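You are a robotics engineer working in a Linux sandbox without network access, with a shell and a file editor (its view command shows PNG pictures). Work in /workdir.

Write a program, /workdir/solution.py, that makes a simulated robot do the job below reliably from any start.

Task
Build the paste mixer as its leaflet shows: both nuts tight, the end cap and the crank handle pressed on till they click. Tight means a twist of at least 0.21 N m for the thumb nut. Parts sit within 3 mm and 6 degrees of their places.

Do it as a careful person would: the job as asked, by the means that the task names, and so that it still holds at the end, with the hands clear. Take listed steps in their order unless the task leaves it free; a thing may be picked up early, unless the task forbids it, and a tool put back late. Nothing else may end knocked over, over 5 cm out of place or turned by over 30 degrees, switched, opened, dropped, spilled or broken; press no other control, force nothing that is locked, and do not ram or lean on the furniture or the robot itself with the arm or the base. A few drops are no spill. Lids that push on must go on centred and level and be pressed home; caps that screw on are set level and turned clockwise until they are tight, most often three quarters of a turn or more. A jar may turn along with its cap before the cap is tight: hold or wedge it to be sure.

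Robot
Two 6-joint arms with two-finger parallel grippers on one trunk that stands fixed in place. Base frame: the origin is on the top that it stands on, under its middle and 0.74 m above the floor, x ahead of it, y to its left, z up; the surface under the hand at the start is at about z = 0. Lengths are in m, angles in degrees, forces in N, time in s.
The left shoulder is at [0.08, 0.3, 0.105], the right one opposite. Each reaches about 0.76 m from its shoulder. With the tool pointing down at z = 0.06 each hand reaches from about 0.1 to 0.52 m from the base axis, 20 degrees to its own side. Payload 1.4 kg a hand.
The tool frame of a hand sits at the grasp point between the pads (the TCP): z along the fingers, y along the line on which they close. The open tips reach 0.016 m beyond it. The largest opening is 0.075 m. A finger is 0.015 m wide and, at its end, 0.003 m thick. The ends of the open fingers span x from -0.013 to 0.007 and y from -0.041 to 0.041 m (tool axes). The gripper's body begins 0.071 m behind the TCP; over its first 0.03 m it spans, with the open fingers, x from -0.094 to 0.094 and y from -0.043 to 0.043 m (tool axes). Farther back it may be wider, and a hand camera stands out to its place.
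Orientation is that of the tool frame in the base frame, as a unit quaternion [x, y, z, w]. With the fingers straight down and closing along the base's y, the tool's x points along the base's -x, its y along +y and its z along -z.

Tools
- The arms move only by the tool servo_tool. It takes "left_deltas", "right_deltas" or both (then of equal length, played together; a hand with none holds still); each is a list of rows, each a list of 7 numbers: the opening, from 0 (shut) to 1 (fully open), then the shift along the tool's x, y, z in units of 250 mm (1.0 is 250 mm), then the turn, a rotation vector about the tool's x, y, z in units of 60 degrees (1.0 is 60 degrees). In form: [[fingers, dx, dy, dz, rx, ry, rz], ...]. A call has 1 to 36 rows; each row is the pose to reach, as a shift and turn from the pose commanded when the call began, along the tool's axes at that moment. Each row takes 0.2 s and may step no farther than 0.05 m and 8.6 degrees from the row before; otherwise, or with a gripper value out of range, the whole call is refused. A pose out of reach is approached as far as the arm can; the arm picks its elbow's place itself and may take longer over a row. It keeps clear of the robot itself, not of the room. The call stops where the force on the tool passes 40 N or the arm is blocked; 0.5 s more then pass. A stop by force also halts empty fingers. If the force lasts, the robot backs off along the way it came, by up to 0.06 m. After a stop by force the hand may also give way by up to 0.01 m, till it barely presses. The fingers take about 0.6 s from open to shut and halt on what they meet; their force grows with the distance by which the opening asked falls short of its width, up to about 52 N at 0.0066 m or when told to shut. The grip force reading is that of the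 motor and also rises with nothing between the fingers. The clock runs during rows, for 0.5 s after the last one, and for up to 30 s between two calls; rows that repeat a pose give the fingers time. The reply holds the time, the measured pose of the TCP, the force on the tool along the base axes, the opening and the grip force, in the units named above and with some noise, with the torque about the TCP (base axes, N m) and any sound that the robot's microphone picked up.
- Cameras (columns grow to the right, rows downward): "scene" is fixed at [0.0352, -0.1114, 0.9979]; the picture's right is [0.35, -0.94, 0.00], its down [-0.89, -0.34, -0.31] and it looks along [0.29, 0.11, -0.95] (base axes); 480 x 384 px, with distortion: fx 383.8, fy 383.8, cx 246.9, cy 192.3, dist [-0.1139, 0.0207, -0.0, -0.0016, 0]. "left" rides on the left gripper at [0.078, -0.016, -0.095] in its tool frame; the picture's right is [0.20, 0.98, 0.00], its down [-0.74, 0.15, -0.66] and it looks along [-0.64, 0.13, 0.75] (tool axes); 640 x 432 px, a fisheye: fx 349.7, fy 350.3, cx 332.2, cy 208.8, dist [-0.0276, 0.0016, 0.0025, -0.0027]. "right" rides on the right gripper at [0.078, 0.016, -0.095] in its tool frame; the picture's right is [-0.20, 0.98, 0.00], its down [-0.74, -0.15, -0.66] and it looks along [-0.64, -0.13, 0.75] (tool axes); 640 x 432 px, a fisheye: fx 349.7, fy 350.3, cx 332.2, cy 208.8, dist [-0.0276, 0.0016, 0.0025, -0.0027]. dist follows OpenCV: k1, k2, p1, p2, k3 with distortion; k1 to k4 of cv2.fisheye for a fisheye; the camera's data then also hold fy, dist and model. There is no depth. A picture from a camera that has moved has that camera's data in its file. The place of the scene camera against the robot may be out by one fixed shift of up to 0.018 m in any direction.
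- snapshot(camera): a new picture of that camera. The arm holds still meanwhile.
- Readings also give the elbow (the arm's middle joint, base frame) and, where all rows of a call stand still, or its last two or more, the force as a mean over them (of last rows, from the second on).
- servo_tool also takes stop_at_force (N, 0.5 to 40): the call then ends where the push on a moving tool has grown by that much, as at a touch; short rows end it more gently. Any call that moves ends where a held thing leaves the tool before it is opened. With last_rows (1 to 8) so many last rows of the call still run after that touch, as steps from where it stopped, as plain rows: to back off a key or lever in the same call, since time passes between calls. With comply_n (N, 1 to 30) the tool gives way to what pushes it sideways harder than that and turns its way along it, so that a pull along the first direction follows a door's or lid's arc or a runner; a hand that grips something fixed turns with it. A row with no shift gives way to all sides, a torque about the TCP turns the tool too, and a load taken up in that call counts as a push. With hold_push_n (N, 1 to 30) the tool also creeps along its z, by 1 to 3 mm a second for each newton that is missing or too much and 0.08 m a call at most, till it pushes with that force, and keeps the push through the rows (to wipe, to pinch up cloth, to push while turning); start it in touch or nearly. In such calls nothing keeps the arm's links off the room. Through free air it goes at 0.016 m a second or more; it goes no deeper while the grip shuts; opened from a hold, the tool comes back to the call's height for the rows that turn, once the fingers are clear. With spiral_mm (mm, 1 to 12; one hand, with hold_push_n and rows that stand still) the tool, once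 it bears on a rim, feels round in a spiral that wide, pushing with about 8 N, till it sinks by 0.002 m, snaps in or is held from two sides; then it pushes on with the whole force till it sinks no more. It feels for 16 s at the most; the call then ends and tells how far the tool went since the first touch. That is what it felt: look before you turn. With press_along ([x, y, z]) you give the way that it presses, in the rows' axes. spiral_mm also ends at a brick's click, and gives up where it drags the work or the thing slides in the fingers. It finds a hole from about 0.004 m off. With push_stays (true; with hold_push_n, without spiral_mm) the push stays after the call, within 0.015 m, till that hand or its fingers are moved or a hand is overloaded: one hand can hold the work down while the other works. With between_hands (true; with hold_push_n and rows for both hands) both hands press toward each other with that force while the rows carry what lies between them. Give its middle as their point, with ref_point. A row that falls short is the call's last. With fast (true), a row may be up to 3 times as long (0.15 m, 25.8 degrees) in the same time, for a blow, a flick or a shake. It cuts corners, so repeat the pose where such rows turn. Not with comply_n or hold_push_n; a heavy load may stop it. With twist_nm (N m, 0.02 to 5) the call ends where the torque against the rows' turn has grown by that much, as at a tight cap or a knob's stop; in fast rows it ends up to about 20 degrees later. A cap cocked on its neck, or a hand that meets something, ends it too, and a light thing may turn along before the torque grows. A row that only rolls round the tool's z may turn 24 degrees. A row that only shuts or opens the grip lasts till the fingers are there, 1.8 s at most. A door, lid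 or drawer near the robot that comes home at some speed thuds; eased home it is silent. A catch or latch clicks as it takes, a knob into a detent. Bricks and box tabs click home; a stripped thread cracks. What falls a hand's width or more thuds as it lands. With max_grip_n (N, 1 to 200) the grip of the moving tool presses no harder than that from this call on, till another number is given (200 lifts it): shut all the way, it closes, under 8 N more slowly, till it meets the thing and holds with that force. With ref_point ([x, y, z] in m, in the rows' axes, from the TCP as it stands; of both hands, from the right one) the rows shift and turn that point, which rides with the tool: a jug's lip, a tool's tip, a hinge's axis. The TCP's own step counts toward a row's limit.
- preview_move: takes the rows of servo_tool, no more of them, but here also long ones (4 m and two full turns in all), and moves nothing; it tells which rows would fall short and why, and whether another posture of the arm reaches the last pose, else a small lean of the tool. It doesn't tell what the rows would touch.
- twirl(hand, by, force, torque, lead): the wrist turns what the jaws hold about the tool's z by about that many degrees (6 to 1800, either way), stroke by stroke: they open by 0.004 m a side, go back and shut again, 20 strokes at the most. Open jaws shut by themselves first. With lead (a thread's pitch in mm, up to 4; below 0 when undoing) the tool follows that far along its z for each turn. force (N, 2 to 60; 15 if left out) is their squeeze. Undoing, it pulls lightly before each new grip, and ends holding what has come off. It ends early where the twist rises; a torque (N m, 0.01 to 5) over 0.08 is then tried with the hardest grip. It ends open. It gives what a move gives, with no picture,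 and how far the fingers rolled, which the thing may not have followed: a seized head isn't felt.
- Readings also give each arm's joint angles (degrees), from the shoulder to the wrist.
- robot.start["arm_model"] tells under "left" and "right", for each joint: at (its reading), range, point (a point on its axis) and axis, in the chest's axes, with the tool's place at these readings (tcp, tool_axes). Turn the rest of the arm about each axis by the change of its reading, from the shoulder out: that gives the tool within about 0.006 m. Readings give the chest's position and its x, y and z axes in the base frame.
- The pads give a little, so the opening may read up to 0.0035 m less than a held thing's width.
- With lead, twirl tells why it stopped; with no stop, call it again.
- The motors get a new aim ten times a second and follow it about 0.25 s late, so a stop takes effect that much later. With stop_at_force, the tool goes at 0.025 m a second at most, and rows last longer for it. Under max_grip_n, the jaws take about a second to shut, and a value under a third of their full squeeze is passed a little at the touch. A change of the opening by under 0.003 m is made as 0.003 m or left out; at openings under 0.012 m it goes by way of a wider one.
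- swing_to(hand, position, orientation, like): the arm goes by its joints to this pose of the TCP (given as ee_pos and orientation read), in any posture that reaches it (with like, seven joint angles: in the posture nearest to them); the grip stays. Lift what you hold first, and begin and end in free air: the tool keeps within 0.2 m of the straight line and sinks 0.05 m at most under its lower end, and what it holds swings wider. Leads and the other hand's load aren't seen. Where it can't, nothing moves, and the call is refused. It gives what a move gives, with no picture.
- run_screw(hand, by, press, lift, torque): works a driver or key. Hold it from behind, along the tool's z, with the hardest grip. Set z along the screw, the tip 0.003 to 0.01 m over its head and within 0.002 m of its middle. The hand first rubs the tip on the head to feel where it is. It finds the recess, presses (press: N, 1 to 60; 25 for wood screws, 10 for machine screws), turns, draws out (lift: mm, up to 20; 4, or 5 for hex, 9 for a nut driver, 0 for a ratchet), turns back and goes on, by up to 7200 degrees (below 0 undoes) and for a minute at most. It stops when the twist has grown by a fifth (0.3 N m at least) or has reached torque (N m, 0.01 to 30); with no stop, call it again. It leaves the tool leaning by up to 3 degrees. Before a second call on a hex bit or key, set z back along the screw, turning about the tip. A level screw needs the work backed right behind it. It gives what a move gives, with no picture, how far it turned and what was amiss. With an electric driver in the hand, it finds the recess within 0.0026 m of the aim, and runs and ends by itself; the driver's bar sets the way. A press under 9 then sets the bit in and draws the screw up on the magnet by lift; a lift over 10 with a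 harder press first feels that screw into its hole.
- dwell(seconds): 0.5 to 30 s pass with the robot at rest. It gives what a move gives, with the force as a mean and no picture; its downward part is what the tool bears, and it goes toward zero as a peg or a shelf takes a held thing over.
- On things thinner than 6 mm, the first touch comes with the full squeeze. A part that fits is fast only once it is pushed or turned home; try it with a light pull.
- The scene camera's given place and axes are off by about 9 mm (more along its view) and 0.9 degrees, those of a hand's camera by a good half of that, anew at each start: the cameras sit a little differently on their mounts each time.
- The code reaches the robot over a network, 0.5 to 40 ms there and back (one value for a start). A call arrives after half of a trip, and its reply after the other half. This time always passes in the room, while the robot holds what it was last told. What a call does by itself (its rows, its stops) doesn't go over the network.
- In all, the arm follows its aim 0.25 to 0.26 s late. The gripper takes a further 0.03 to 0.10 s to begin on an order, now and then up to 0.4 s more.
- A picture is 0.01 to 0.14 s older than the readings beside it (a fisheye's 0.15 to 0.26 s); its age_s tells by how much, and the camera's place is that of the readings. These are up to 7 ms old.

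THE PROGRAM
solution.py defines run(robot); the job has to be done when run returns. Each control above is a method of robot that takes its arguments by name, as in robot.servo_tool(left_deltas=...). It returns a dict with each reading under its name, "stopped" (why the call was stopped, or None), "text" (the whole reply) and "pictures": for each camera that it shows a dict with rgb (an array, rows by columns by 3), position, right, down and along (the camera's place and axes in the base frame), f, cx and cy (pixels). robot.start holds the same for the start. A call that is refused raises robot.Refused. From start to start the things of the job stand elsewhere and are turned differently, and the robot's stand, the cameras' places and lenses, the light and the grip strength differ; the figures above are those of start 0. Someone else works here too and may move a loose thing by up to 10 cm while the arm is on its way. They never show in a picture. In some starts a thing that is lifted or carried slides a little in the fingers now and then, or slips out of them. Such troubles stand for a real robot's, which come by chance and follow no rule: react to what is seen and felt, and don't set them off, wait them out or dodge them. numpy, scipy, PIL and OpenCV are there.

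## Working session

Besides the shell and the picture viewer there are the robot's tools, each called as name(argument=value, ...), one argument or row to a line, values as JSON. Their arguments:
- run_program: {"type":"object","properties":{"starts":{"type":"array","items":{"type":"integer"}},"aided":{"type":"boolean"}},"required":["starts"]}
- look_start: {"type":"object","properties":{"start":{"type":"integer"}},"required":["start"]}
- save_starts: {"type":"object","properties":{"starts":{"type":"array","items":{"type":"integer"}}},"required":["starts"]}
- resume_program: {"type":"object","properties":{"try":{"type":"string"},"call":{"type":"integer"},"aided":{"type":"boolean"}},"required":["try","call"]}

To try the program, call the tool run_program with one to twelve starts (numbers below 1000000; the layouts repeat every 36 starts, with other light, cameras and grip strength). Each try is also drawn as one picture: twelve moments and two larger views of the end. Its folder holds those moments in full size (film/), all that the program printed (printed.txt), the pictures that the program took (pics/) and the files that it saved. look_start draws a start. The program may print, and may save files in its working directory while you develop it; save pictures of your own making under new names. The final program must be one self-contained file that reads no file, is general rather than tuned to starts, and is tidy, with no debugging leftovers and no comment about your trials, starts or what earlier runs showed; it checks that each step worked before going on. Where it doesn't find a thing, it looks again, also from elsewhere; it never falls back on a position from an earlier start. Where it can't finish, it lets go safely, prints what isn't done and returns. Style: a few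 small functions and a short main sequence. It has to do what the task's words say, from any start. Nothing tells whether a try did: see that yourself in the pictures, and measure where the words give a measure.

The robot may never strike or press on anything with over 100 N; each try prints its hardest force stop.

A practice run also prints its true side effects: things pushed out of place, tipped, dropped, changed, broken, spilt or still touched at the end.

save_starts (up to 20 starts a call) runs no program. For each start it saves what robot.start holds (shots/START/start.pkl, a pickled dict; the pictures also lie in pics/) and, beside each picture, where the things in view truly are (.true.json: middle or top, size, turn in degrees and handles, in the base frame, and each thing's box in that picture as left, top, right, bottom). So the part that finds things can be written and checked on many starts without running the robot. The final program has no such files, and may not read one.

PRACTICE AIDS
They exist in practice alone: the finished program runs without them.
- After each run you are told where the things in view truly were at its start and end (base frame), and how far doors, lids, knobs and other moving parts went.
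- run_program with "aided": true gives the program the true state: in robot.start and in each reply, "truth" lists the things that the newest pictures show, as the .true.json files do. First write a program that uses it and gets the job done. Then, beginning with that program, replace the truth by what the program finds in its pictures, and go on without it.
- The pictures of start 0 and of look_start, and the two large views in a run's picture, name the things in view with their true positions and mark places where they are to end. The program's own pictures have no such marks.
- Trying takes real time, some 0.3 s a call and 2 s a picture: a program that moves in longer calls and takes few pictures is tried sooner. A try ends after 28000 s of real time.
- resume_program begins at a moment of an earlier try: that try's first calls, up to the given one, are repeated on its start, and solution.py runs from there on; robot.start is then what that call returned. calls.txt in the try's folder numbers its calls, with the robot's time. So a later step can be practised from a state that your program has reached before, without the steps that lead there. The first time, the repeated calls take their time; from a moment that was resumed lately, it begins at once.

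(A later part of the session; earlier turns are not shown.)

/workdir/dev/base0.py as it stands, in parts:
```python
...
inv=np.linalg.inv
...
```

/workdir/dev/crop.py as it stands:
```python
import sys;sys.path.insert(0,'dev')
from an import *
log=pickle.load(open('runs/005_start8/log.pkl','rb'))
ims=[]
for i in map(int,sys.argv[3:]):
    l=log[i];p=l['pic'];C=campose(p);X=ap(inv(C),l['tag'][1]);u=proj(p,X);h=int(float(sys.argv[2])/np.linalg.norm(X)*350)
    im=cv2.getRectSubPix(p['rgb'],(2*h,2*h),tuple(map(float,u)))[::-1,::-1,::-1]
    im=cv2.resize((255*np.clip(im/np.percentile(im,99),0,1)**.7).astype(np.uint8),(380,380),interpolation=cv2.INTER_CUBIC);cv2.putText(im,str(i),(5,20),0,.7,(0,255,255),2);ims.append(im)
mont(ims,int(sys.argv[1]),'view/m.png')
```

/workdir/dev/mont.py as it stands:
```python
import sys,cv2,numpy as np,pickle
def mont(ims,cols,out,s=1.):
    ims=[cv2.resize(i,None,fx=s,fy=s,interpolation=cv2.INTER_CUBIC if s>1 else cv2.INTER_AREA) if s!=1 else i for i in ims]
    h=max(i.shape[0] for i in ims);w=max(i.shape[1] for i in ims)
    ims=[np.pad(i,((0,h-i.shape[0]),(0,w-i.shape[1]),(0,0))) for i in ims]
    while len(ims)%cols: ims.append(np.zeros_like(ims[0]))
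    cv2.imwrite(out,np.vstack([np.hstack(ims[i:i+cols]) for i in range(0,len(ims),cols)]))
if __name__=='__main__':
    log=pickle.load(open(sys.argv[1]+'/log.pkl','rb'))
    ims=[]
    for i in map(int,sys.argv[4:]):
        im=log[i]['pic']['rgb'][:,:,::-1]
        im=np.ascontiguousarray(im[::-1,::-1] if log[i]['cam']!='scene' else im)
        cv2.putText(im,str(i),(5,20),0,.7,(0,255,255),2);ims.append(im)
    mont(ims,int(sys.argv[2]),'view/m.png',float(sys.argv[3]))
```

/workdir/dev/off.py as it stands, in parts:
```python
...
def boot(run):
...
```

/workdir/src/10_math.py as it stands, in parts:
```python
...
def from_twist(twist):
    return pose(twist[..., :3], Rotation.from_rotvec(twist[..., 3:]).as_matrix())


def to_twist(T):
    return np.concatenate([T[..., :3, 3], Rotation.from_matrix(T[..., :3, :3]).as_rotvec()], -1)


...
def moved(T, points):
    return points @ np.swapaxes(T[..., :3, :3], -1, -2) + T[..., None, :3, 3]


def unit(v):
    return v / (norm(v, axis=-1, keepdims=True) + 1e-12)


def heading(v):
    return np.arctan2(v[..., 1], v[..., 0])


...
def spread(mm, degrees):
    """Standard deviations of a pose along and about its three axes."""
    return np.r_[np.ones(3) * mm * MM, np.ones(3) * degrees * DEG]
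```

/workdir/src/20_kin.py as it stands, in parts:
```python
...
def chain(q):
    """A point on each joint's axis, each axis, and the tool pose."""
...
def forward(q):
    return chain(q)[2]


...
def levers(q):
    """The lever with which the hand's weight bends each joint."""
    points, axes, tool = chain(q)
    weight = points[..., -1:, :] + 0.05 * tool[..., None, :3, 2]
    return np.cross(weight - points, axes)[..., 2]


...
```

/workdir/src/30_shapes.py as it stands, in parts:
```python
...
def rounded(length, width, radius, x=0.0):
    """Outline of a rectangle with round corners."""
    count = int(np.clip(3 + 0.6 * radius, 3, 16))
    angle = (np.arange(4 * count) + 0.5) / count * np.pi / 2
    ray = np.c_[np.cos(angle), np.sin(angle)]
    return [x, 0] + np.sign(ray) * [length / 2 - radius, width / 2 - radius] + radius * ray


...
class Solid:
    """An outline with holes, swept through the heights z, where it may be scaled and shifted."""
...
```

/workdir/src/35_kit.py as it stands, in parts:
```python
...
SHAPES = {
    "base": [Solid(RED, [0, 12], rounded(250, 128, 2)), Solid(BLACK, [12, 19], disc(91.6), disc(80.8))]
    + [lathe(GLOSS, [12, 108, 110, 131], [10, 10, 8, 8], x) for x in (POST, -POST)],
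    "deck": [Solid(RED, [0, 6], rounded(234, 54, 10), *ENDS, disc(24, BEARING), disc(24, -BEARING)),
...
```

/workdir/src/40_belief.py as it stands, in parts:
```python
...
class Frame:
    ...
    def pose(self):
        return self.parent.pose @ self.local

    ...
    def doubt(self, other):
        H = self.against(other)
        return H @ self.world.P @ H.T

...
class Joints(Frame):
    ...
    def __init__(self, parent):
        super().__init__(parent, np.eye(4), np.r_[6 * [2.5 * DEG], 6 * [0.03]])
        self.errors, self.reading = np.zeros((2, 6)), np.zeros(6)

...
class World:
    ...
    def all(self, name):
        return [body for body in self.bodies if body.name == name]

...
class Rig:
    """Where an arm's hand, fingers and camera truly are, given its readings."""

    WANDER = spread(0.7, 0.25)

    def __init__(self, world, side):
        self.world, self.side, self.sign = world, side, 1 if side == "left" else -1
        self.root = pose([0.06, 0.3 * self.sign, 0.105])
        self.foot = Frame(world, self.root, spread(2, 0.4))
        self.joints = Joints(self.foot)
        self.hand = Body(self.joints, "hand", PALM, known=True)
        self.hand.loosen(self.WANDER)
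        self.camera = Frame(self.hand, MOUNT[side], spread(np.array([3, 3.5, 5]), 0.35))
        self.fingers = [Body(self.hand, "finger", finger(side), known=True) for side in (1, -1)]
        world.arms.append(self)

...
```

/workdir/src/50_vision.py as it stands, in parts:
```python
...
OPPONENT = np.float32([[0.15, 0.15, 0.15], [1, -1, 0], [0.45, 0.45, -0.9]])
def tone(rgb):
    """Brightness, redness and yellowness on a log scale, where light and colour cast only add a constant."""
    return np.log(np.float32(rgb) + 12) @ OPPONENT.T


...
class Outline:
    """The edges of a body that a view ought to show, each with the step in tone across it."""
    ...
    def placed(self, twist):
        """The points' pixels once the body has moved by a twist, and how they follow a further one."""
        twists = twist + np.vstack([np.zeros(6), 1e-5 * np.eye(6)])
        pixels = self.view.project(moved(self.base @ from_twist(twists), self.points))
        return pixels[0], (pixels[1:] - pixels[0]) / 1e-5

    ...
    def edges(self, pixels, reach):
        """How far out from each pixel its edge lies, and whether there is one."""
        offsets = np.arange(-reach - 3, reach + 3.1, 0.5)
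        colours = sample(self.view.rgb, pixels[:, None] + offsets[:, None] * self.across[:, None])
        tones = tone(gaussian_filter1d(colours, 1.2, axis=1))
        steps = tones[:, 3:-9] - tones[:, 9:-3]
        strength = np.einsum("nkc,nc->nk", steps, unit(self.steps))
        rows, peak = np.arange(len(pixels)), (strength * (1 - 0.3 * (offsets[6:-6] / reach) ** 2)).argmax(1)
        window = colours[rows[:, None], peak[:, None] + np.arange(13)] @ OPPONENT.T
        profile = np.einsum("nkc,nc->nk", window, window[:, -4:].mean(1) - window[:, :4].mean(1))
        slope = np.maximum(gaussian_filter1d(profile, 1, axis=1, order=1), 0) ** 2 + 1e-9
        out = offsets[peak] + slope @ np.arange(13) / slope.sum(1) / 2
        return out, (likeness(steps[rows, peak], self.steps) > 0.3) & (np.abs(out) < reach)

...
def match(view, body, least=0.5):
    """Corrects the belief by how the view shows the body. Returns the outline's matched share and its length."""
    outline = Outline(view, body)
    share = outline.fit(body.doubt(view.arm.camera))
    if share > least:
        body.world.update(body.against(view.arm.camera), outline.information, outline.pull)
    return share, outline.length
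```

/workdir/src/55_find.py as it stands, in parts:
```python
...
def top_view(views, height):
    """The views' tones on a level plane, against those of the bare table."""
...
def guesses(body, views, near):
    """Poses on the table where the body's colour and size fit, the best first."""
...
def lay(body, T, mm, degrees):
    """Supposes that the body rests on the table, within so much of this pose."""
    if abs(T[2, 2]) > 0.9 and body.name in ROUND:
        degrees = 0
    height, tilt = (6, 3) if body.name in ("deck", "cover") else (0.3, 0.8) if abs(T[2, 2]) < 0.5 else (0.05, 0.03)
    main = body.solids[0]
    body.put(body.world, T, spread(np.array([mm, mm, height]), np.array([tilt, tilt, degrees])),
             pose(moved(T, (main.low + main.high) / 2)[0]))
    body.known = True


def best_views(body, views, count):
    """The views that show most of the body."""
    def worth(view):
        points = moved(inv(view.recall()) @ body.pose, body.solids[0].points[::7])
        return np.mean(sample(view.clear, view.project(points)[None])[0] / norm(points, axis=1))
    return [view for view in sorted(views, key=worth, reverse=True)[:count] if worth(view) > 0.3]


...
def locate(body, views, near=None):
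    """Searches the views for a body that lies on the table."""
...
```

```bash
cd /workdir && cat > dev/t3.py <<'E'
exec(open('dev/off.py').read())
sh=lambda T:to_twist(T)*np.r_[[1e3]*3,[1/DEG]*3]
for run in sys.argv[1:]:
    t0=time.time();w,A,V,T=boot(run);base=w.all('base')[0];tb=[t for t in T if t['name']=='base'][0]
    P0=w.P.copy();B=guesses(base,V,None)[0];print((B[:3,3]-tb['centre'])*1e3,heading(B[:3,0])/DEG,tb['yaw'])
    for k in range(3):
        w.P=P0.copy()
        for a in w.arms:a.foot.local=a.root
        lay(base,B,30,8)
        r=[match(v,base,.45) for v in best_views(base,V,20)];B=base.pose
        print('base',np.array(r)[:,0].mean().round(2),(base.centre-tb['centre'])*1e3,round(heading(B[:3,0])/DEG,1),[sh(inv(a.root)@a.foot.local) for a in w.arms],[(a.joints.errors/DEG).ravel() for a in w.arms])
E
export OMP_NUM_THREADS=1; python3 dev/t3.py runs/006_start{8,3,23} | sed 's/array//g; s/  */ /g'
```

```text
fingers [0.94 0.98 0.98 0.98 0.98 0.98 0.04 0.09 0.98 0.98 0.98 0.96 0.86 0.96 0.09 0.04] [([ 3.66, -1.69, -7.55]), ([-1.43, -3.1 , 3.01])]
[ 0. -0. -66.] 92.0 -90.0
base 0.81 [ 9.75 5.5 -0.5 ] 90.9 [([-0.05, 1.07, -0.71, 0.07, -0.09, 0.01]), ([-0.12, -0.87, -1.07, -0.1 , 0.18, 0.01])] [([ 0.43, 0.11, -0.23, -0.82, -0.6 , 1.77, 0. , 0.9 , -0.05, -0.03, 0.2 , 0. ]), ([ 0.36, 0.17, -0.35, -3.26, -1.57, -2.51, 0. , 0.48, -0.2 , -0.18, 0.4 , -0. ])]
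base 0.93 [10.5 5.01 -0.5 ] 90.9 [([ 0.01, 1.05, -0.34, 0.16, -0.3 , 0. ]), ([-0.03, -1.05, -0.62, -0.22, -0.14, 0. ])] [([ 0.5 , 0.14, -0.1 , -1.02, -0.5 , 1.79, 0. , 1.24, -0.08, -0.1 , 0.15, 0. ]), ([ 0.41, -0.5 , 0.32, -3.59, -1.49, -2.59, 0. , 0.92, -0.16, -0.23, 0.53, -0. ])]
base 0.93 [10.37 4.86 -0.5 ] 90.9 [([-0. , 0.89, -0.3 , 0.18, -0.31, 0. ]), ([-0.01, -0.89, -0.5 , -0.2 , -0.16, -0. ])] [([ 0.56, 0.03, 0.01, -1.06, -0.44, 1.88, 0. , 1.36, -0.11, -0.15, 0.09, 0. ]), ([ 0.38, -0.74, 0.61, -3.73, -1.51, -2.62, 0. , 1.2 , -0.18, -0.25, 0.63, -0. ])]
fingers [0.98 0.98 0.96 0.98 0.96 0.93 0.04 0.17 0.98 0.96 0.98 0.96 0.96 0.96 0.09 0.04] [([-2.32, -4.21, 8.4 ]), ([-4.08, 1.49, 6.69])]
[ -5. -2.5 -66. ] 84.0 -90.0
base 0.88 [11.77 12.37 -0.5 ] 91.9 [([ 0.51, 2.09, 0.05, 0.53, -0.39, 0.04]), ([-0.55, -2.31, -0.99, -0.24, -0.26, 0.06])] [([ 1.68, -0.18, -0.12, 0.8 , 0.11, 0.36, 0. , 0.11, -0.03, 0.02, 0.3 , -0. ]), ([ 2.29, 0.76, -1.31, -3.69, 0.8 , 3.35, 0. , 1.61, -0.29, -0.26, 0.37, -0. ])]
base 0.92 [10.74 12.6 -0.5 ] 92.0 [([ 0.02, 2.17, -0.13, 0.57, -0.27, 0. ]), ([-0.04, -2.18, -1.22, -0.29, -0.31, 0. ])] [([ 1.84, -0.4 , 0.01, 0.79, 0.22, 0.42, 0. , 0.19, -0.03, 0.01, 0.54, -0. ]), ([ 2.35, 0.02, -0.65, -3.89, 0.68, 3.3 , 0. , 2.35, -0.42, -0.4 , 0.56, -0. ])]
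base 0.92 [10.24 12.34 -0.5 ] 92.0 [([ 0. , 2.05, -0.11, 0.55, -0.25, 0. ]), ([-0.01, -2.05, -1.18, -0.28, -0.3 , -0. ])] [([ 1.84, -0.51, 0.14, 0.77, 0.26, 0.45, 0. , 0.26, -0.03, 0. , 0.72, -0. ]), ([ 2.28, -0.36, -0.24, -4.04, 0.61, 3.23, 0. , 2.82, -0.58, -0.49, 0.67, -0. ])]
fingers [0.98 0.98 0.96 0.98 0.96 0.96 0.04 0.09 0.98 0.98 0.98 0.96 0.96 0.94 0.09 0.04] [([4.82, 1.09, 9.93]), ([ 1.23, -0.14, 7.98])]
[ 1. 7. -66.] 84.0 -91.0
base 0.89 [ 9.02 0.03 -0.5 ] 89.8 [([ 0.32, 2.62, -0.64, 0.49, -0.26, 0.04]), ([-0.42, -3. , -0.56, -0.37, -0.07, 0.03])] [([ 1.47, -0.24, 0.15, -0.38, 2.96, -1.96, 0. , 1.02, -0.05, -0.13, 0.43, -0. ]), ([ 1.19, 0.35, -0.41, -2.94, 1.3 , -2.09, 0. , 0.21, -0.15, -0.22, 0.55, 0. ])]
base 0.89 [ 9.14 0.94 -0.5 ] 90.0 [([ 0.01, 2.35, -0.11, 0.33, -0.27, 0. ]), ([-0.02, -2.35, -0.58, -0.37, -0.23, 0. ])] [([ 1.65, -0.11, 0.31, -0.46, 2.91, -1.99, 0. , 1.09, -0.04, -0.18, 0.69, -0. ]), ([ 1.35, 0.1 , -0.19, -3.05, 1.36, -2.13, 0. , 0.75, -0.19, -0.3 , 0.77, 0. ])]
base 0.9 [ 8.96 0.93 -0.5 ] 90.0 [([-0. , 2.21, -0.15, 0.26, -0.23, 0. ]), ([ 0.01, -2.2 , -0.67, -0.41, -0.31, 0. ])] [([ 1.71, -0.1 , 0.34, -0.45, 2.94, -1.96, 0. , 1.08, -0.06, -0.19, 0.86, -0. ]), ([ 1.4 , -0.21, 0.1 , -3.17, 1.38, -2.13, 0. , 1.12, -0.22, -0.35, 0.86, 0. ])]
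```

```bash
cd /workdir && cat > dev/collect.py <<'E'
exec(open('dev/off.py').read())
note=lambda *a:0
for run in sys.argv[1:]:
    w,A,V,T=boot(run);base=w.all('base')[0]
    P0=w.P.copy();B=guesses(base,V,None)[0]
    for k in range(2):
        w.P=P0.copy()
        for a in w.arms:a.foot.local=a.root
        lay(base,B,30,8);[match(v,base,.45) for v in best_views(base,V,20)];B=base.pose
    for b in w.bodies:
        if not b.known:locate(b,V)
    E=[];parts=[b for b in w.bodies if b.known and b.name in SHAPES]
    for i,v in enumerate(V):
        for j,b in enumerate(parts+v.arm.fingers):
            o=Outline(v,b);s=o.fit(b.doubt(v.arm.camera)+np.diag(spread(1,.5)**2))
            if s>.6:
                px,_=o.placed(o.twist);out,f=o.edges(px,2.5);g=o.good&f
                E.append(dict(v=i,b=j if b in parts else -1,X=o.points[g] if b in parts else moved(b.local,o.points[g]),e=(px+out[:,None]*o.across)[g],n=o.across[g],swell=o.swell,share=s))
    bad=[]
    for b in w.bodies:
        if b.name in SHAPES:
            d=[norm(b.centre-t['centre']) for t in T if t['name']==b.name]
            if not b.known:bad.append(('missing',b.name))
            elif len(d)>=1+(b.name in PAIRS) and min(d)>.035:bad.append(('wrong',b.name,b.centre))
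    print(run,len(E),bad)
    pickle.dump(dict(E=E,T=T,parts=[(b.name,b.pose,b.middle) for b in parts],V=[(v.arm.side,v.reading,v.focal,v.axis,v.lens) for v in V],A={s:(a.root,a.joints.errors,to_twist(inv(MOUNT[s])@a.camera.local)) for s,a in A.items()}),open('/tmp/col_%s.pkl'%run.split('start')[1],'wb'))
E
export OMP_NUM_THREADS=1; (python3 dev/collect.py runs/006_start{8,3,23,0,1,5} | grep -v ^fingers > /tmp/a.txt &  python3 dev/collect.py runs/006_start{6,10,11,13,18,7} | grep -v ^fingers > /tmp/b.txt; wait); cat /tmp/a.txt /tmp/b.txt
cat > dev/batch.py <<'E'
exec(open('dev/off.py').read())
for st in sys.argv[1:]:
    D=pickle.load(open(f'/tmp/col_{st}.pkl','rb'));parts=D['parts'];E=[e for e in D['E'] if e['b']<0 or parts[e['b']][0] not in('stand','bowl')]
    X=np.vstack([e['X'] for e in E]);ee=np.vstack([e['e'] for e in E]);n=np.vstack([e['n'] for e in E]);vi=np.concatenate([[e['v']]*len(e['X']) for e in E]).astype(int);bi=np.concatenate([[e['b']]*len(e['X']) for e in E]).astype(int)
    si=np.array([v[0]=='right' for v in D['V']]).astype(int);Q=np.array([v[1] for v in D['V']]);nb=len(parts);nv=len(Q);f0,c0,lens=D['V'][0][2:]
    roots=np.array([D['A'][s][0] for s in('left','right')]);mounts=np.array([MOUNT[s] for s in('left','right')])
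    P=[];ps=[];mid=[]
    for name,T,m in parts:
        c=moved(T,m)[0];t=[t for t in D['T'] if t['name']==name and norm(c-t['centre'])<.04];T=T.copy()
        if t:T[:2,3]+=(t[0]['centre']-c)[:2]
        fl=name in('deck','cover','beater','handle')
        P.append(T);mid.append(moved(T,m)[0]);ps.append(spread(np.array([.35 if t else 30]*2+[5 if fl else .02]),np.array([3 if fl else .02]*2+[3])))
    P=np.array(P);mid=pose(np.array(mid))
    sa=np.r_[[.05]*6,[.1]*6,spread(4,.4),spread(1,.2),.02,.005,.02,.02,.02]
    sig=np.r_[sa,sa,np.ravel(ps),[.001]*6,.5,.5,np.tile(spread(.7,.25),nv)];na=len(sa)
    isb=bi==0;ring=isb&(norm(X[:,:2],axis=1)<.048);pl=isb&~ring;r=norm(X[:,:2],axis=1);rad=unit(X*[1,1,0])
    Dm=np.array([(pl&(abs(X[:,0])>.1245))[:,None]*np.sign(X)*[1,0,0],(pl&(abs(X[:,1])>.0635))[:,None]*np.sign(X)*[0,1,0],(isb&(abs(X[:,2]-.012)<1e-4))[:,None]*UP,(ring&(r>.043))[:,None]*rad,(ring&(r<.043))[:,None]*rad,(ring&(X[:,2]>.0185))[:,None]*UP])
    def res(x):
        a=x[:2*na].reshape(2,-1)[si];b=x[2*na:2*na+6*nb].reshape(-1,6);g=x[2*na+6*nb:-6*nv];h=x[-6*nv:].reshape(-1,6)
        H=roots[si]@from_twist(a[:,18:24])@forward(Q+a[:,:6]+a[:,6:12]*levers(Q))@from_twist(h);M=mounts[si]@from_twist(a[:,12:18])
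        R=np.concatenate([inv(H@M)[:,None]@(mid@from_twist(b)@inv(mid)@P),inv(M)[:,None]],1)[vi,bi]
        Y=np.einsum('nij,nj->ni',R[:,:3,:3],X+np.tensordot(g[:6],Dm,1))+R[:,:3,3];o=np.hypot(Y[:,0],Y[:,1]);t=np.arctan2(o,Y[:,2]);L=a[vi,24:]
        u=Y[:,:2]*(t*(np.polyval(lens,t*t)+L[:,4]*t*t)/o*(1+L[:,0]))[:,None]*f0*np.c_[1+0*t,1+L[:,1]]+c0+350*L[:,2:4]
        return np.sum((u-ee)*n,1)+g[6]*pl+g[7]*~isb
    x=np.zeros(len(sig))
    for k,s in enumerate(('left','right')):x[k*na:k*na+18]=np.r_[D['A'][s][1].ravel(),D['A'][s][2]]
    for it in range(5):
        r0=res(x);J=np.zeros((len(r0),len(x)),np.float32)
        for grp,own in [(np.array([k,na+k]),si[vi]) for k in range(na)]+[(2*na+k+6*np.arange(nb),bi) for k in range(6)]+[(np.array([2*na+6*nb+k]),0*bi) for k in range(8)]+[(len(x)-6*nv+k+6*np.arange(nv),vi) for k in range(6)]:
            y=x.copy();y[grp]+=1e-4*sig[grp];J[np.arange(len(r0)),grp[own]]=(res(y)-r0)/1e-4
        W=1/(1+(r0/[99,3,1,.6,.6][it])**2);J=J.astype(float);H=(J.T*W)@J+np.eye(len(x));x-=sig*np.linalg.solve(H,J.T@(W*r0)+x/sig)
    sh=np.r_[[1e3]*3,[1/DEG]*3];print(st,'med',np.median(abs(res(x))).round(2),'dims',x[2*na+6*nb:-6*nv]*np.r_[[1e3]*6,1,1],'wander',x[-6*nv:].reshape(-1,6).std(0)*sh)
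    for a in x[:2*na].reshape(2,-1):print('  off',a[:6]/DEG,'sag',a[7:11]/DEG,'cam',a[12:18]*sh,'foot',a[18:24]*sh,'lens',a[24:]*1e3)
E
python3 dev/batch.py 8 3 23 0 10 13 | sed 's/  */ /g'
```

```text
runs/006_start8 364 [('missing', 'small gear')]
runs/006_start3 292 [('missing', 'bowl')]
runs/006_start23 364 [('missing', 'beater')]
runs/006_start0 368 [('missing', 'bowl')]
runs/006_start1 342 []
runs/006_start5 318 []
runs/006_start6 404 [('missing', 'bowl')]
runs/006_start10 308 []
runs/006_start11 376 []
runs/006_start13 360 []
runs/006_start18 345 [('missing', 'beater')]
runs/006_start7 301 [('missing', 'bowl'), ('missing', 'beater')]
8 med 0.21 dims [ 0.75 1.31 4.65 0.15 -0.19 3.51 -2.01 -0.16] wander [0.4 0.31 0.4 0.13 0.1 0.13]
 off [-0.28 -0.1 0.21 -0.55 -0.37 1.93] sag [ 2.27 -1.64 -2.47 13.09] cam [ 3.37 -1.45 -8.15 0.06 0.16 -0.16] foot [-3.96 -0.82 -0.5 0.01 -0.61 -0. ] lens [ 2.71 -0.65 -3.38 0.12 -1.96]
 off [-0.2 -0.35 -0.91 -2.52 -1.36 -2.3 ] sag [ 1.63 1.43 -5.88 16.56] cam [-1.54 -2.97 2.29 0.09 0.34 0.35] foot [-12.4 -0.33 -0.31 -0.12 -0.31 -0. ] lens [ 3.38 -0.37 3.84 1.02 -0.61]
3 med 0.24 dims [ 0.87 1.17 4.95 0.21 -0.12 3.36 -2.29 -0.19] wander [0.51 0.44 0.34 0.16 0.12 0.1 ]
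 off [-0.12 0.08 0.21 0.74 0.44 0.79] sag [ 1.24 -0.64 -3.34 2.5 ] cam [-2.23 -4.2 7.55 -0.02 -0.21 -0.17] foot [ 0.74 1.33 0.16 -0.02 -0.6 -0. ] lens [ 4.47 -1.48 3.59 -2.25 -2.07]
 off [ 0.68 -0.35 -0.77 -3.54 0.7 3.7 ] sag [ 3.43 1.57 -5.95 16.67] cam [-4.08 1.4 6.12 -0.35 0.37 -0.4 ] foot [-17.02 -3.01 -0.72 -0.29 -1.01 0. ] lens [ 3.47 -1.26 5. -2.04 -1.49]
23 med 0.22 dims [ 0.78 1.4 4.6 0.13 -0.02 3.69 -2.08 -0.18] wander [0.35 0.46 0.37 0.14 0.1 0.09]
 off [ 0.89 -0.09 0.31 0.19 3.11 -1.59] sag [ 1.95 -1.75 -3.71 13.38] cam [ 4.69 1.09 9.32 -0.29 -0.02 -0.07] foot [-2.08 4.42 -0.36 0.05 -0.63 0. ] lens [ 3.13 -0.43 -1.99 0.65 -1.56]
 off [ 0.8 -0.16 -0.85 -2.54 1.49 -1.52] sag [ 2.11 2.97 -7.75 13.68] cam [ 1.08 -0.04 7.26 0.07 0.68 -0.05] foot [-11.5 1.15 -0.3 -0.16 -0.83 0. ] lens [ 3.06 -0.35 4.88 -0.36 -1.56]
0 med 0.23 dims [ 0.97 1.59 4.72 0.23 -0.06 3.17 -2.21 -0.17] wander [0.37 0.26 0.41 0.17 0.11 0.11]
 off [-0.35 0.04 0.96 1.12 -1.06 -2.08] sag [ 1.34 -2.2 -1.12 9.78] cam [-0.75 4.42 -2.5 -0.76 -0.07 -0.23] foot [ 4.03 0.23 -0.34 -0.02 -0.63 -0. ] lens [ 2.56 -0.52 0.08 -2.01 -2.25]
 off [ 0.71 -0.34 0.47 -0.98 1.42 -1.44] sag [ 1.61 -0.05 -5.09 12.48] cam [ 1.51 -0.41 -0.44 0.13 1. 0.79] foot [-3.16 1.23 -0.02 -0.06 -0.66 0. ] lens [ 0.67 -1.01 5.86 -2.75 -1.16]
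10 med 0.19 dims [ 1.3 1.51 4.39 0.22 -0.2 3.45 -2.07 -0.15] wander [0.31 0.34 0.31 0.16 0.11 0.11]
 off [-0.69 0.34 -0.01 1.96 -1.16 -1.78] sag [ 2.05 -0.72 -2.79 1.42] cam [-2.39 5.02 -2.14 0.57 0.08 -0.33] foot [ 4.01 0.6 0.26 0.06 -0.64 -0. ] lens [ 4.71 0.62 -0.67 2.79 -2.45]
 off [ 0.17 0.1 -1.13 -1.6 -0.2 4. ] sag [ 1.61 2.34 -3.35 16.81] cam [-1.12 -3. 2.83 0.35 0.89 0.62] foot [-8.97 -3.17 -0.41 -0.13 -0.64 0. ] lens [ 2.77 -0.65 1.18 -0.4 -1.2 ]
13 med 0.22 dims [ 1.21 1.43 4.49 0.2 -0.08 3.48 -1.96 -0.14] wander [0.34 0.34 0.41 0.15 0.13 0.09]
 off [ 0.05 0.13 0.81 0.31 0.71 -1.51] sag [ 1.54 -2.89 -2.44 11.25] cam [-1.05 -4.24 2.76 -0.28 -0.02 0.15] foot [-0.13 2.55 -0.49 -0.03 -0.74 0. ] lens [ 1.71 -0.4 0.76 -0.81 -1.68]
 off [0.38 0.14 0.34 1.28 0.24 1.55] sag [ 1.39 0.15 -6.15 8.56] cam [-3.83 0.5 3.05 0. 0.8 0.61] foot [ 3.62 -1.77 0.07 -0.1 -0.71 0. ] lens [ 1.52 -1.31 5.73 -1.02 -1.73]
```

```bash
cd /workdir && python3 - <<'E'
s=open('dev/batch.py').read()
s=s.replace("[.001]*6,.5,.5","[.002]*7,.3,.5").replace("(ring&(X[:,2]>.0185))[:,None]*UP])","(ring&(X[:,2]>X[ring,2].max()-1e-4))[:,None]*UP,(pl&(X[:,2]<X[pl,2].min()+1e-4))[:,None]*UP])").replace("abs(X[:,2]-.012)","abs(X[:,2]-X[pl,2].max())")
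s=s.replace("abs(X[:,0])>.1245","abs(X[:,0])>X[pl,0].max()-5e-4").replace("abs(X[:,1])>.0635","abs(X[:,1])>X[pl,1].max()-5e-4")
s=s.replace("g[:6]","g[:7]").replace("g[6]*pl+g[7]*~isb","g[7]*pl+g[8]*~isb").replace("for k in range(8)]","for k in range(9)]").replace("[1e3]*6,1,1","[1e3]*7,1,1")
open('dev/batch.py','w').write(s)
E
export OMP_NUM_THREADS=2; python3 dev/batch.py 8 3 23 0 | sed 's/  */ /g'; python3 dev/crop.py 3 .05 13 40 39 14 15 42
```

```text
8 med 0.2 dims [ 0.41 0.74 4.33 -0.04 0.06 4.29 3.25 -1.27 -0.17] wander [0.39 0.28 0.39 0.13 0.09 0.13]
 off [-0.28 0. 0.19 -0.46 -0.35 1.95] sag [ 2.12 -2.01 -2.37 12.96] cam [ 3.36 -1.41 -8.26 -0. 0.18 -0.16] foot [-3.97 -0.69 -0.41 -0.01 -0.64 -0. ] lens [ 3.33 -0.38 -3.07 1.51 -1.61]
 off [-0.22 -0.32 -0.87 -2.48 -1.39 -2.35] sag [ 1.66 1.16 -5.77 16.97] cam [-1.52 -2.91 2.18 0. 0.27 0.36] foot [-12.38 -0.43 -0.3 -0.05 -0.34 -0. ] lens [ 4.16 -0.03 2.89 2.89 -0.59]
3 med 0.23 dims [ 0.62 0.76 4.66 -0.07 0.16 4.19 3.17 -1.52 -0.2 ] wander [0.51 0.4 0.34 0.16 0.12 0.1 ]
 off [-0.22 0.15 0.16 0.73 0.39 0.69] sag [ 0.63 -0.58 -3.03 2.96] cam [-2.25 -4.1 7.49 -0.08 -0.23 -0.17] foot [ 0.7 1.29 0.17 -0.01 -0.61 -0. ] lens [ 4.94 -0.49 3.19 -0.43 -2.68]
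 off [ 0.67 -0.28 -0.67 -3.52 0.69 3.68] sag [ 3.4 1.07 -5.61 17. ] cam [-4.07 1.47 5.99 -0.45 0.39 -0.4 ] foot [-17.11 -3.12 -0.65 -0.23 -1.07 0. ] lens [ 4.37 -0.93 5.35 0.19 -1.66]
23 med 0.21 dims [ 0.66 0.89 4.18 -0.06 0.21 4.31 3.46 -1.39 -0.18] wander [0.33 0.41 0.35 0.14 0.1 0.09]
 off [ 0.91 -0.07 0.31 0.25 3.13 -1.56] sag [ 1.97 -2.05 -2.99 13.51] cam [ 4.69 1.13 9.19 -0.34 0.01 -0.08] foot [-2.02 4.44 -0.31 0.04 -0.65 0. ] lens [ 4.03 -0.13 -1.45 1.8 -1.65]
 off [ 0.75 -0.05 -0.85 -2.49 1.44 -1.58] sag [ 1.95 2.62 -7.23 13.99] cam [ 1.09 0.02 7.08 -0.01 0.67 -0.05] foot [-11.62 1.05 -0.31 -0.09 -0.89 0. ] lens [ 4.35 -0.26 4.82 1.36 -1.67]
0 med 0.22 dims [ 0.59 0.86 4.35 0.08 0.15 3.95 3.46 -1.32 -0.18] wander [0.3 0.29 0.39 0.17 0.11 0.11]
 off [-0.34 0.17 0.87 1.26 -1.05 -2.03] sag [ 1.17 -2.6 -1.23 9.85] cam [-0.76 4.48 -2.61 -0.8 -0.05 -0.23] foot [ 4.01 0.25 -0.27 -0. -0.68 -0. ] lens [ 3.21 -0.11 0.34 -0.9 -2.06]
 off [ 0.74 -0.33 0.48 -0.97 1.43 -1.43] sag [ 1.6 -0.02 -5.2 12.37] cam [ 1.51 -0.36 -0.56 0.08 0.93 0.8 ] foot [-3.12 0.98 0.01 0.01 -0.67 0. ] lens [ 1.39 -0.9 4.64 -1.64 -1.24]
```

View /workdir/view/m.png

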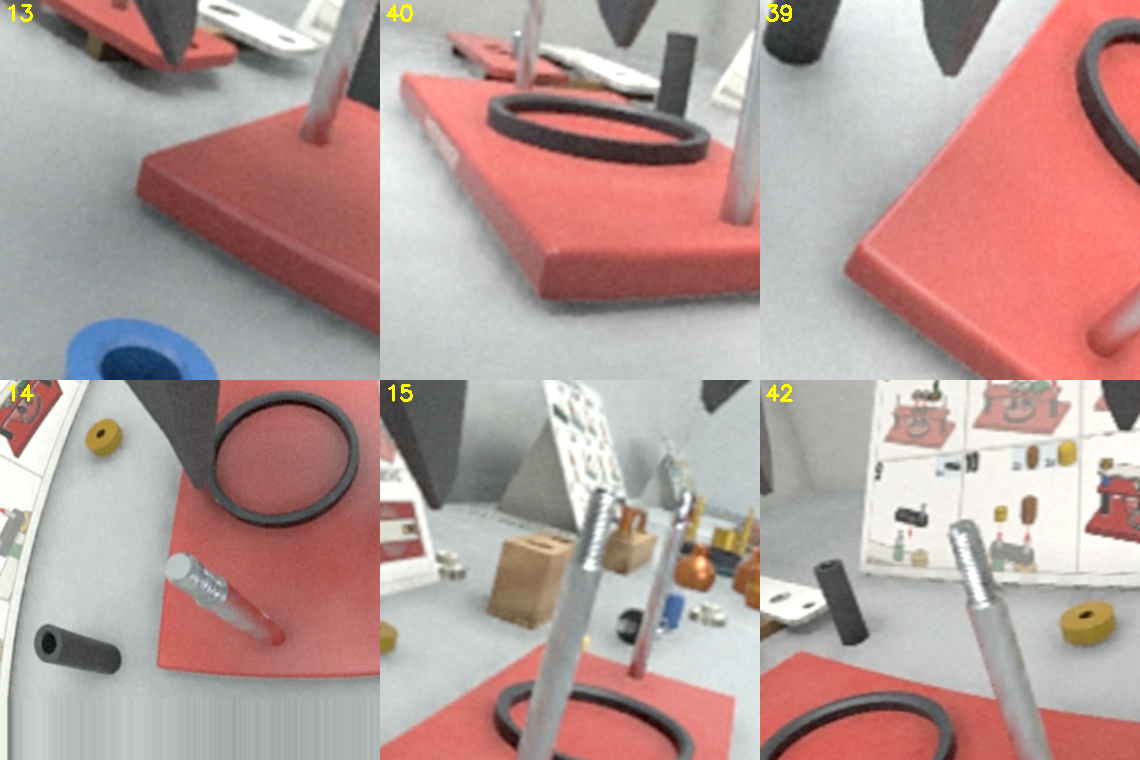

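```bash
cd /workdir && python3 - <<'E'
s=open('src/35_kit.py').read()
s=s.replace("Solid(RED, [0, 12], rounded(250, 128, 2)), Solid(BLACK, [12, 19]","Solid(RED, [4, 16], rounded(249.5, 127.5, 1)), Solid(BLACK, [16, 23]").replace("[12, 108, 110, 131]","[16, 112, 113, 131]")
open('src/35_kit.py','w').write(s)
s=open('src/40_belief.py').read()
s=s.replace("self.root, spread(2, 0.4))","self.root, spread(np.array([8, 4, 1.5]), 0.5))").replace("6 * [0.03]","0, 0.04, 0.04, 0.08, 0.2, 0")
open('src/40_belief.py','w').write(s)
s=open('dev/batch.py').read()
s=s.replace("sa=np.r_[[.05]*6,[.1]*6,spread(4,.4),spread(1,.2),.02,.005,.02,.02,.02]","sa=np.r_[[.05]*6,[.2]*6,spread(4,.4),spread(8,1),.02,.005,.02,.02,.02,spread(5,2)*EX[0],np.ones(4)*.005*EX[1],np.ones(6)*.02*EX[2],np.ones(6)*.01*EX[3]]")
s=s.replace("for st in sys.argv[1:]:","EX=[int(c)+1e-4 for c in sys.argv[1]];ALL=[]\nfor st in sys.argv[2:]:")
s=s.replace("H=roots[si]@from_twist(a[:,18:24])@forward(Q+a[:,:6]+a[:,6:12]*levers(Q))@from_twist(h);","pp,_,F=chain(Q+a[:,:6]+a[:,6:12]*levers(Q)+a[:,39:45]*(Q-[0,0,1.5,1.4,0,0])+a[:,45:51]*np.sign(levers(Q).round(2)));F[:,:3,3]+=np.einsum('nk,nkc->nc',a[:,35:39],unit(np.diff(pp[:,:5],axis=1)));H=roots[si]@from_twist(a[:,18:24])@F@from_twist(a[:,29:35])@from_twist(h);")
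a=s.index("    for a in x[:2*na]")
s=s[:a]+'''    ALL+=list(x[:2*na].reshape(2,-1))
ALL=np.array(ALL);np.save('/tmp/all.npy',ALL)
for a in (ALL.mean(0),ALL.std(0)):print('  off',a[:6]/DEG,'sag',a[7:11]/DEG,'cam',a[12:18]*sh,'foot',a[18:24]*sh,'lens',a[24:29]*1e3,'tool',a[29:35]*sh,'len',a[35:39]*1e3,'gain',a[39:45]*1e3,'lash',a[45:]/DEG)
'''
open('dev/batch.py','w').write(s)
E
export OMP_NUM_THREADS=1; (python3 dev/collect.py runs/006_start{8,3,23,0,1,5} | grep -v ^fingers > /tmp/a.txt &  python3 dev/collect.py runs/006_start{6,10,11,13,18,7} | grep -v ^fingers > /tmp/b.txt; wait); cat /tmp/a.txt /tmp/b.txt
(python3 dev/batch.py 1111 8 3 23 0 10 13 1 5 > /tmp/a.txt & python3 dev/batch.py 0000 8 3 23 0 10 13 1 5 > /tmp/b.txt; wait); cat /tmp/a.txt /tmp/b.txt | sed 's/  */ /g'
```

```text
runs/006_start8 365 [('missing', 'small gear')]
runs/006_start3 293 [('missing', 'stand')]
runs/006_start23 360 [('wrong', 'beater', array([ 0.06, -0.52,  0.01]))]
runs/006_start0 351 [('missing', 'beater')]
runs/006_start1 341 []
runs/006_start5 319 []
runs/006_start6 403 [('missing', 'bowl')]
runs/006_start10 306 []
runs/006_start11 380 []
runs/006_start13 358 [('missing', 'stand')]
runs/006_start18 359 []
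runs/006_start7 307 [('missing', 'beater')]
8 med 0.2 dims [ 0.25 0.67 0.31 -0.04 0.12 0.51 -0.6 -1.05 -0.17] wander [0.31 0.19 0.26 0.07 0.06 0.07]
3 med 0.23 dims [ 0.63 0.78 0.8 -0.04 0.2 0.4 -0.66 -1.36 -0.2 ] wander [0.25 0.19 0.23 0.11 0.07 0.08]
23 med 0.21 dims [ 0.69 0.95 0.24 -0.05 0.24 0.49 -0.43 -1.28 -0.19] wander [0.15 0.24 0.25 0.09 0.07 0.07]
0 med 0.22 dims [ 0.51 0.84 0.35 0.04 0.15 0.14 -0.35 -1.16 -0.17] wander [0.18 0.21 0.24 0.06 0.06 0.08]
10 med 0.19 dims [ 0.46 0.57 0.05 0.05 0.01 0.36 -0.59 -0.91 -0.15] wander [0.17 0.18 0.15 0.07 0.05 0.08]
13 med 0.21 dims [ 0.54 0.68 0.22 0.05 0.14 0.42 -0.44 -0.95 -0.15] wander [0.21 0.17 0.25 0.05 0.06 0.06]
1 med 0.21 dims [ 0.32 0.52 0.51 0.03 0.03 0.13 -0.82 -1.07 -0.2 ] wander [0.14 0.15 0.16 0.05 0.04 0.05]
5 med 0.21 dims [ 0.18 0.47 0.29 0.02 0.12 0.27 -0.69 -0.97 -0.18] wander [0.18 0.18 0.22 0.05 0.06 0.07]
 off [ 0.11 0.4 -0.04 -0.3 0.6 -0.15] sag [ 1.18 -0.71 -0.61 0.8 ] cam [-0.26 -0.39 1.16 0.03 0.34 0.16] foot [-2.96 0.9 -0.98 0.02 -0.94 0.01] lens [ 1.91 -0.55 1.95 0.77 -1.21] tool [-1.17 0.14 0.02 0.1 -0.22 -0.09] len [-0.8 0.04 0.11 0.33] gain [ 0.2 1.3 -1.44 -0.2 -3.19 -1.31] lash [ 0. 0.02 -0. -0.01 0.04 0. ]
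 off [0.37 0.38 0.39 1.23 1.23 1.46] sag [1.19 2.05 1.09 0.8 ] cam [2.77 2.88 4.77 0.29 0.39 0.37] foot [7.93 2.17 1.39 0.1 0.25 0.04] lens [1.36 0.52 2.5 1.65 0.55] tool [0.37 0.44 1.37 0.17 0.1 0.66] len [0.63 0.57 0.54 0.7 ] gain [0.97 1.68 1.96 0.94 3.3 1.02] lash [0. 0.02 0.02 0.05 0.06 0. ]
8 med 0.2 dims [ 0.3 0.7 0.33 -0.02 0.13 0.52 -0.62 -1.06 -0.17] wander [0.36 0.25 0.31 0.12 0.08 0.1 ]
3 med 0.23 dims [ 0.68 0.82 0.82 -0.02 0.22 0.43 -0.65 -1.37 -0.2 ] wander [0.33 0.23 0.27 0.14 0.1 0.09]
23 med 0.21 dims [ 0.75 0.99 0.25 -0.04 0.26 0.49 -0.44 -1.29 -0.19] wander [0.25 0.29 0.3 0.13 0.09 0.08]
0 med 0.22 dims [ 0.54 0.86 0.36 0.05 0.16 0.14 -0.38 -1.17 -0.16] wander [0.25 0.29 0.32 0.14 0.07 0.1 ]
10 med 0.19 dims [ 0.53 0.61 0.1 0.07 0.03 0.4 -0.56 -0.93 -0.15] wander [0.22 0.22 0.25 0.12 0.07 0.11]
13 med 0.21 dims [ 0.58 0.71 0.23 0.06 0.15 0.43 -0.44 -0.96 -0.15] wander [0.32 0.26 0.32 0.13 0.08 0.09]
1 med 0.21 dims [ 0.37 0.55 0.56 0.04 0.04 0.18 -0.8 -1.09 -0.2 ] wander [0.23 0.23 0.27 0.12 0.06 0.1 ]
5 med 0.22 dims [ 0.25 0.52 0.34 0.03 0.13 0.32 -0.67 -0.99 -0.18] wander [0.23 0.24 0.27 0.11 0.08 0.09]
 off [ 0.14 0.29 0.05 0.22 0.61 -0.17] sag [ 1.78 -1.7 -10.94 16.34] cam [-0.24 -0.45 1.01 -0.05 0.34 0.15] foot [-3.27 0.82 -1.38 0. -0.92 0.02] lens [ 3.19 -0.29 2.19 1.42 -1.4 ] tool [-0. 0. -0. 0. -0. -0.] len [-0. -0. -0. 0.] gain [-0. 0. -0. 0. -0. -0.] lash [0. 0. 0. 0. 0. 0.]
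 off [0.4 0.47 0.68 1.37 1.24 2.12] sag [1.98 2.93 5.49 3.13] cam [2.75 2.87 4.79 0.3 0.38 0.36] foot [8.03 2.28 2.47 0.1 0.25 0.05] lens [1.34 0.57 2.57 1.55 0.6 ] tool [0. 0. 0. 0. 0. 0.] len [0. 0. 0. 0.] gain [0. 0. 0. 0. 0. 0.] lash [0. 0. 0. 0. 0. 0.]
```

```bash
cd /workdir && python3 - <<'E'
s=open('src/35_kit.py').read()
s=s.replace("rounded(249.5, 127.5, 1)","rounded(250, 128, 1)")
open('src/35_kit.py','w').write(s)
s=open('src/40_belief.py').read()
s=s.replace("spread(np.array([8, 4, 1.5]), 0.5))","spread([8, 3, 2.5], [0.25, 0.9, 0.1]))").replace("0, 0.04, 0.04, 0.08, 0.2, 0","0, 0.04, 0.05, 0.15, 0.2, 0").replace("spread(np.array([3, 3.5, 5]), 0.35)","spread([3, 3.5, 5], 0.4)").replace("spread(0.7, 0.25)","spread(0.5, 0.18)").replace("6 * [2.5 * DEG]","np.radians([0.6, 0.7, 0.9, 2, 2, 2.5])")
open('src/40_belief.py','w').write(s)
s=open('src/55_find.py').read()
s=s.replace("spread(np.array([mm, mm, height]), np.array([tilt, tilt, degrees]))","spread([mm, mm, height], [tilt, tilt, degrees])")
open('src/55_find.py','w').write(s)
s=open('src/50_vision.py').read()
s=s.replace("slope.sum(1) / 2\n","slope.sum(1) / 2 + 0.4 * norm(self.steps[:, 1:], axis=1)\n")
open('src/50_vision.py','w').write(s)
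E
cat > dev/t4.py <<'E'
exec(open('dev/off.py').read())
ims=[]
for run in sys.argv[1:]:
    w,A,V,T=boot(run);base=w.all('base')[0];tb=[t for t in T if t['name']=='base'][0]
    lay(base,guesses(base,V,None)[0],15,5);r=[match(v,base,.45) for v in best_views(base,V,20)]
    print(run,np.array(r)[:,0],(base.centre-tb['centre'])*1e3)
    p=top_view(V,0.008);im=np.uint8(np.clip((np.exp((p+tone(GREY))@inv(OPPONENT.T))-12)*1.3,0,255))[::-1,::-1,::-1].copy();cv2.putText(im,run[14:],(5,20),0,.7,(0,255,255),2);ims.append(im)
mont(ims,3,'view/m.png')
E
export OMP_NUM_THREADS=1; python3 dev/t4.py runs/006_start* | grep -v ^fingers
```

```text
runs/006_start0 [0.89 0.88 0.85 0.98 0.92 0.92 0.98 0.94 0.92 0.96 0.93 0.98 0.87 0.92 1.   0.98 0.93 1.   0.98 0.85] [ 0.92 -0.11  1.5 ]
runs/006_start1 [0.92 0.84 0.94 0.94 0.94 0.91 0.86 0.84 0.85 0.85 0.9  0.94 1.   0.94 0.99] [-2.65 -3.72  1.5 ]
runs/006_start10 [0.82 0.87 0.88 0.98 0.89 0.9  0.93 0.98 0.96 0.99 1.   0.82 0.91 0.92 0.86 0.87 0.   0.92 1.   1.  ] [4.14 3.83 1.5 ]
runs/006_start11 [0.9  0.99 0.83 0.82 0.86 0.86 0.98 0.94 0.89 0.98 0.94 0.97 0.81 1.   0.93 1.   0.96 1.   1.   0.88] [ 3.88 -1.49  1.5 ]
runs/006_start13 [0.88 0.87 0.87 0.97 0.99 0.92 0.92 0.9  0.86 1.   0.96 0.83 0.99 0.93 1.   0.95 0.99 0.89 0.89 0.87] [-1.24  0.35  1.5 ]
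runs/006_start18 [0.86 0.85 0.84 0.95 0.91 0.86 0.99 0.94 0.82 0.99 0.99 0.84 0.87 0.93 0.97 0.87 0.86 0.9  0.99 1.  ] [-4.03  4.63  1.5 ]
runs/006_start23 [0.93 0.84 0.87 0.85 0.82 0.89 0.91 0.89 0.82 0.86 0.99 0.87 0.97 0.97 1.   0.86 0.99 1.   1.   0.99] [ 6.64 -5.81  1.5 ]
runs/006_start3 [0.68 0.93 0.83 0.85 0.91 0.91 0.82 0.82 0.88 0.95 0.89 0.98 1.   0.99 1.  ] [6.86 2.1  1.5 ]
runs/006_start5 [0.9  0.91 0.89 0.9  0.9  0.93 0.99 0.82 0.92 0.88 0.92 0.93 1.   1.   1.   0.97 1.   1.   1.  ] [ 4.12 -3.07  1.5 ]
runs/006_start6 [0.84 0.91 0.89 0.94 0.99 1.   0.98 0.9  0.94 0.82 0.91 0.88 0.95 0.88 0.97 0.97 0.95 0.85 0.96 0.91] [-2.81  0.11  1.5 ]
runs/006_start7 [0.94 0.84 0.86 0.91 0.82 0.85 0.85 0.83 0.99 0.82 0.87 1.   1.   1.   1.   0.92 1.  ] [-2.74  2.99  1.5 ]
runs/006_start8 [0.96 0.8  0.84 0.79 0.86 0.84 0.89 0.92 0.93 0.85 0.98 0.81 0.89 0.98 0.96 1.   0.99 1.   0.   0.89] [7.19 3.63 1.5 ]
```

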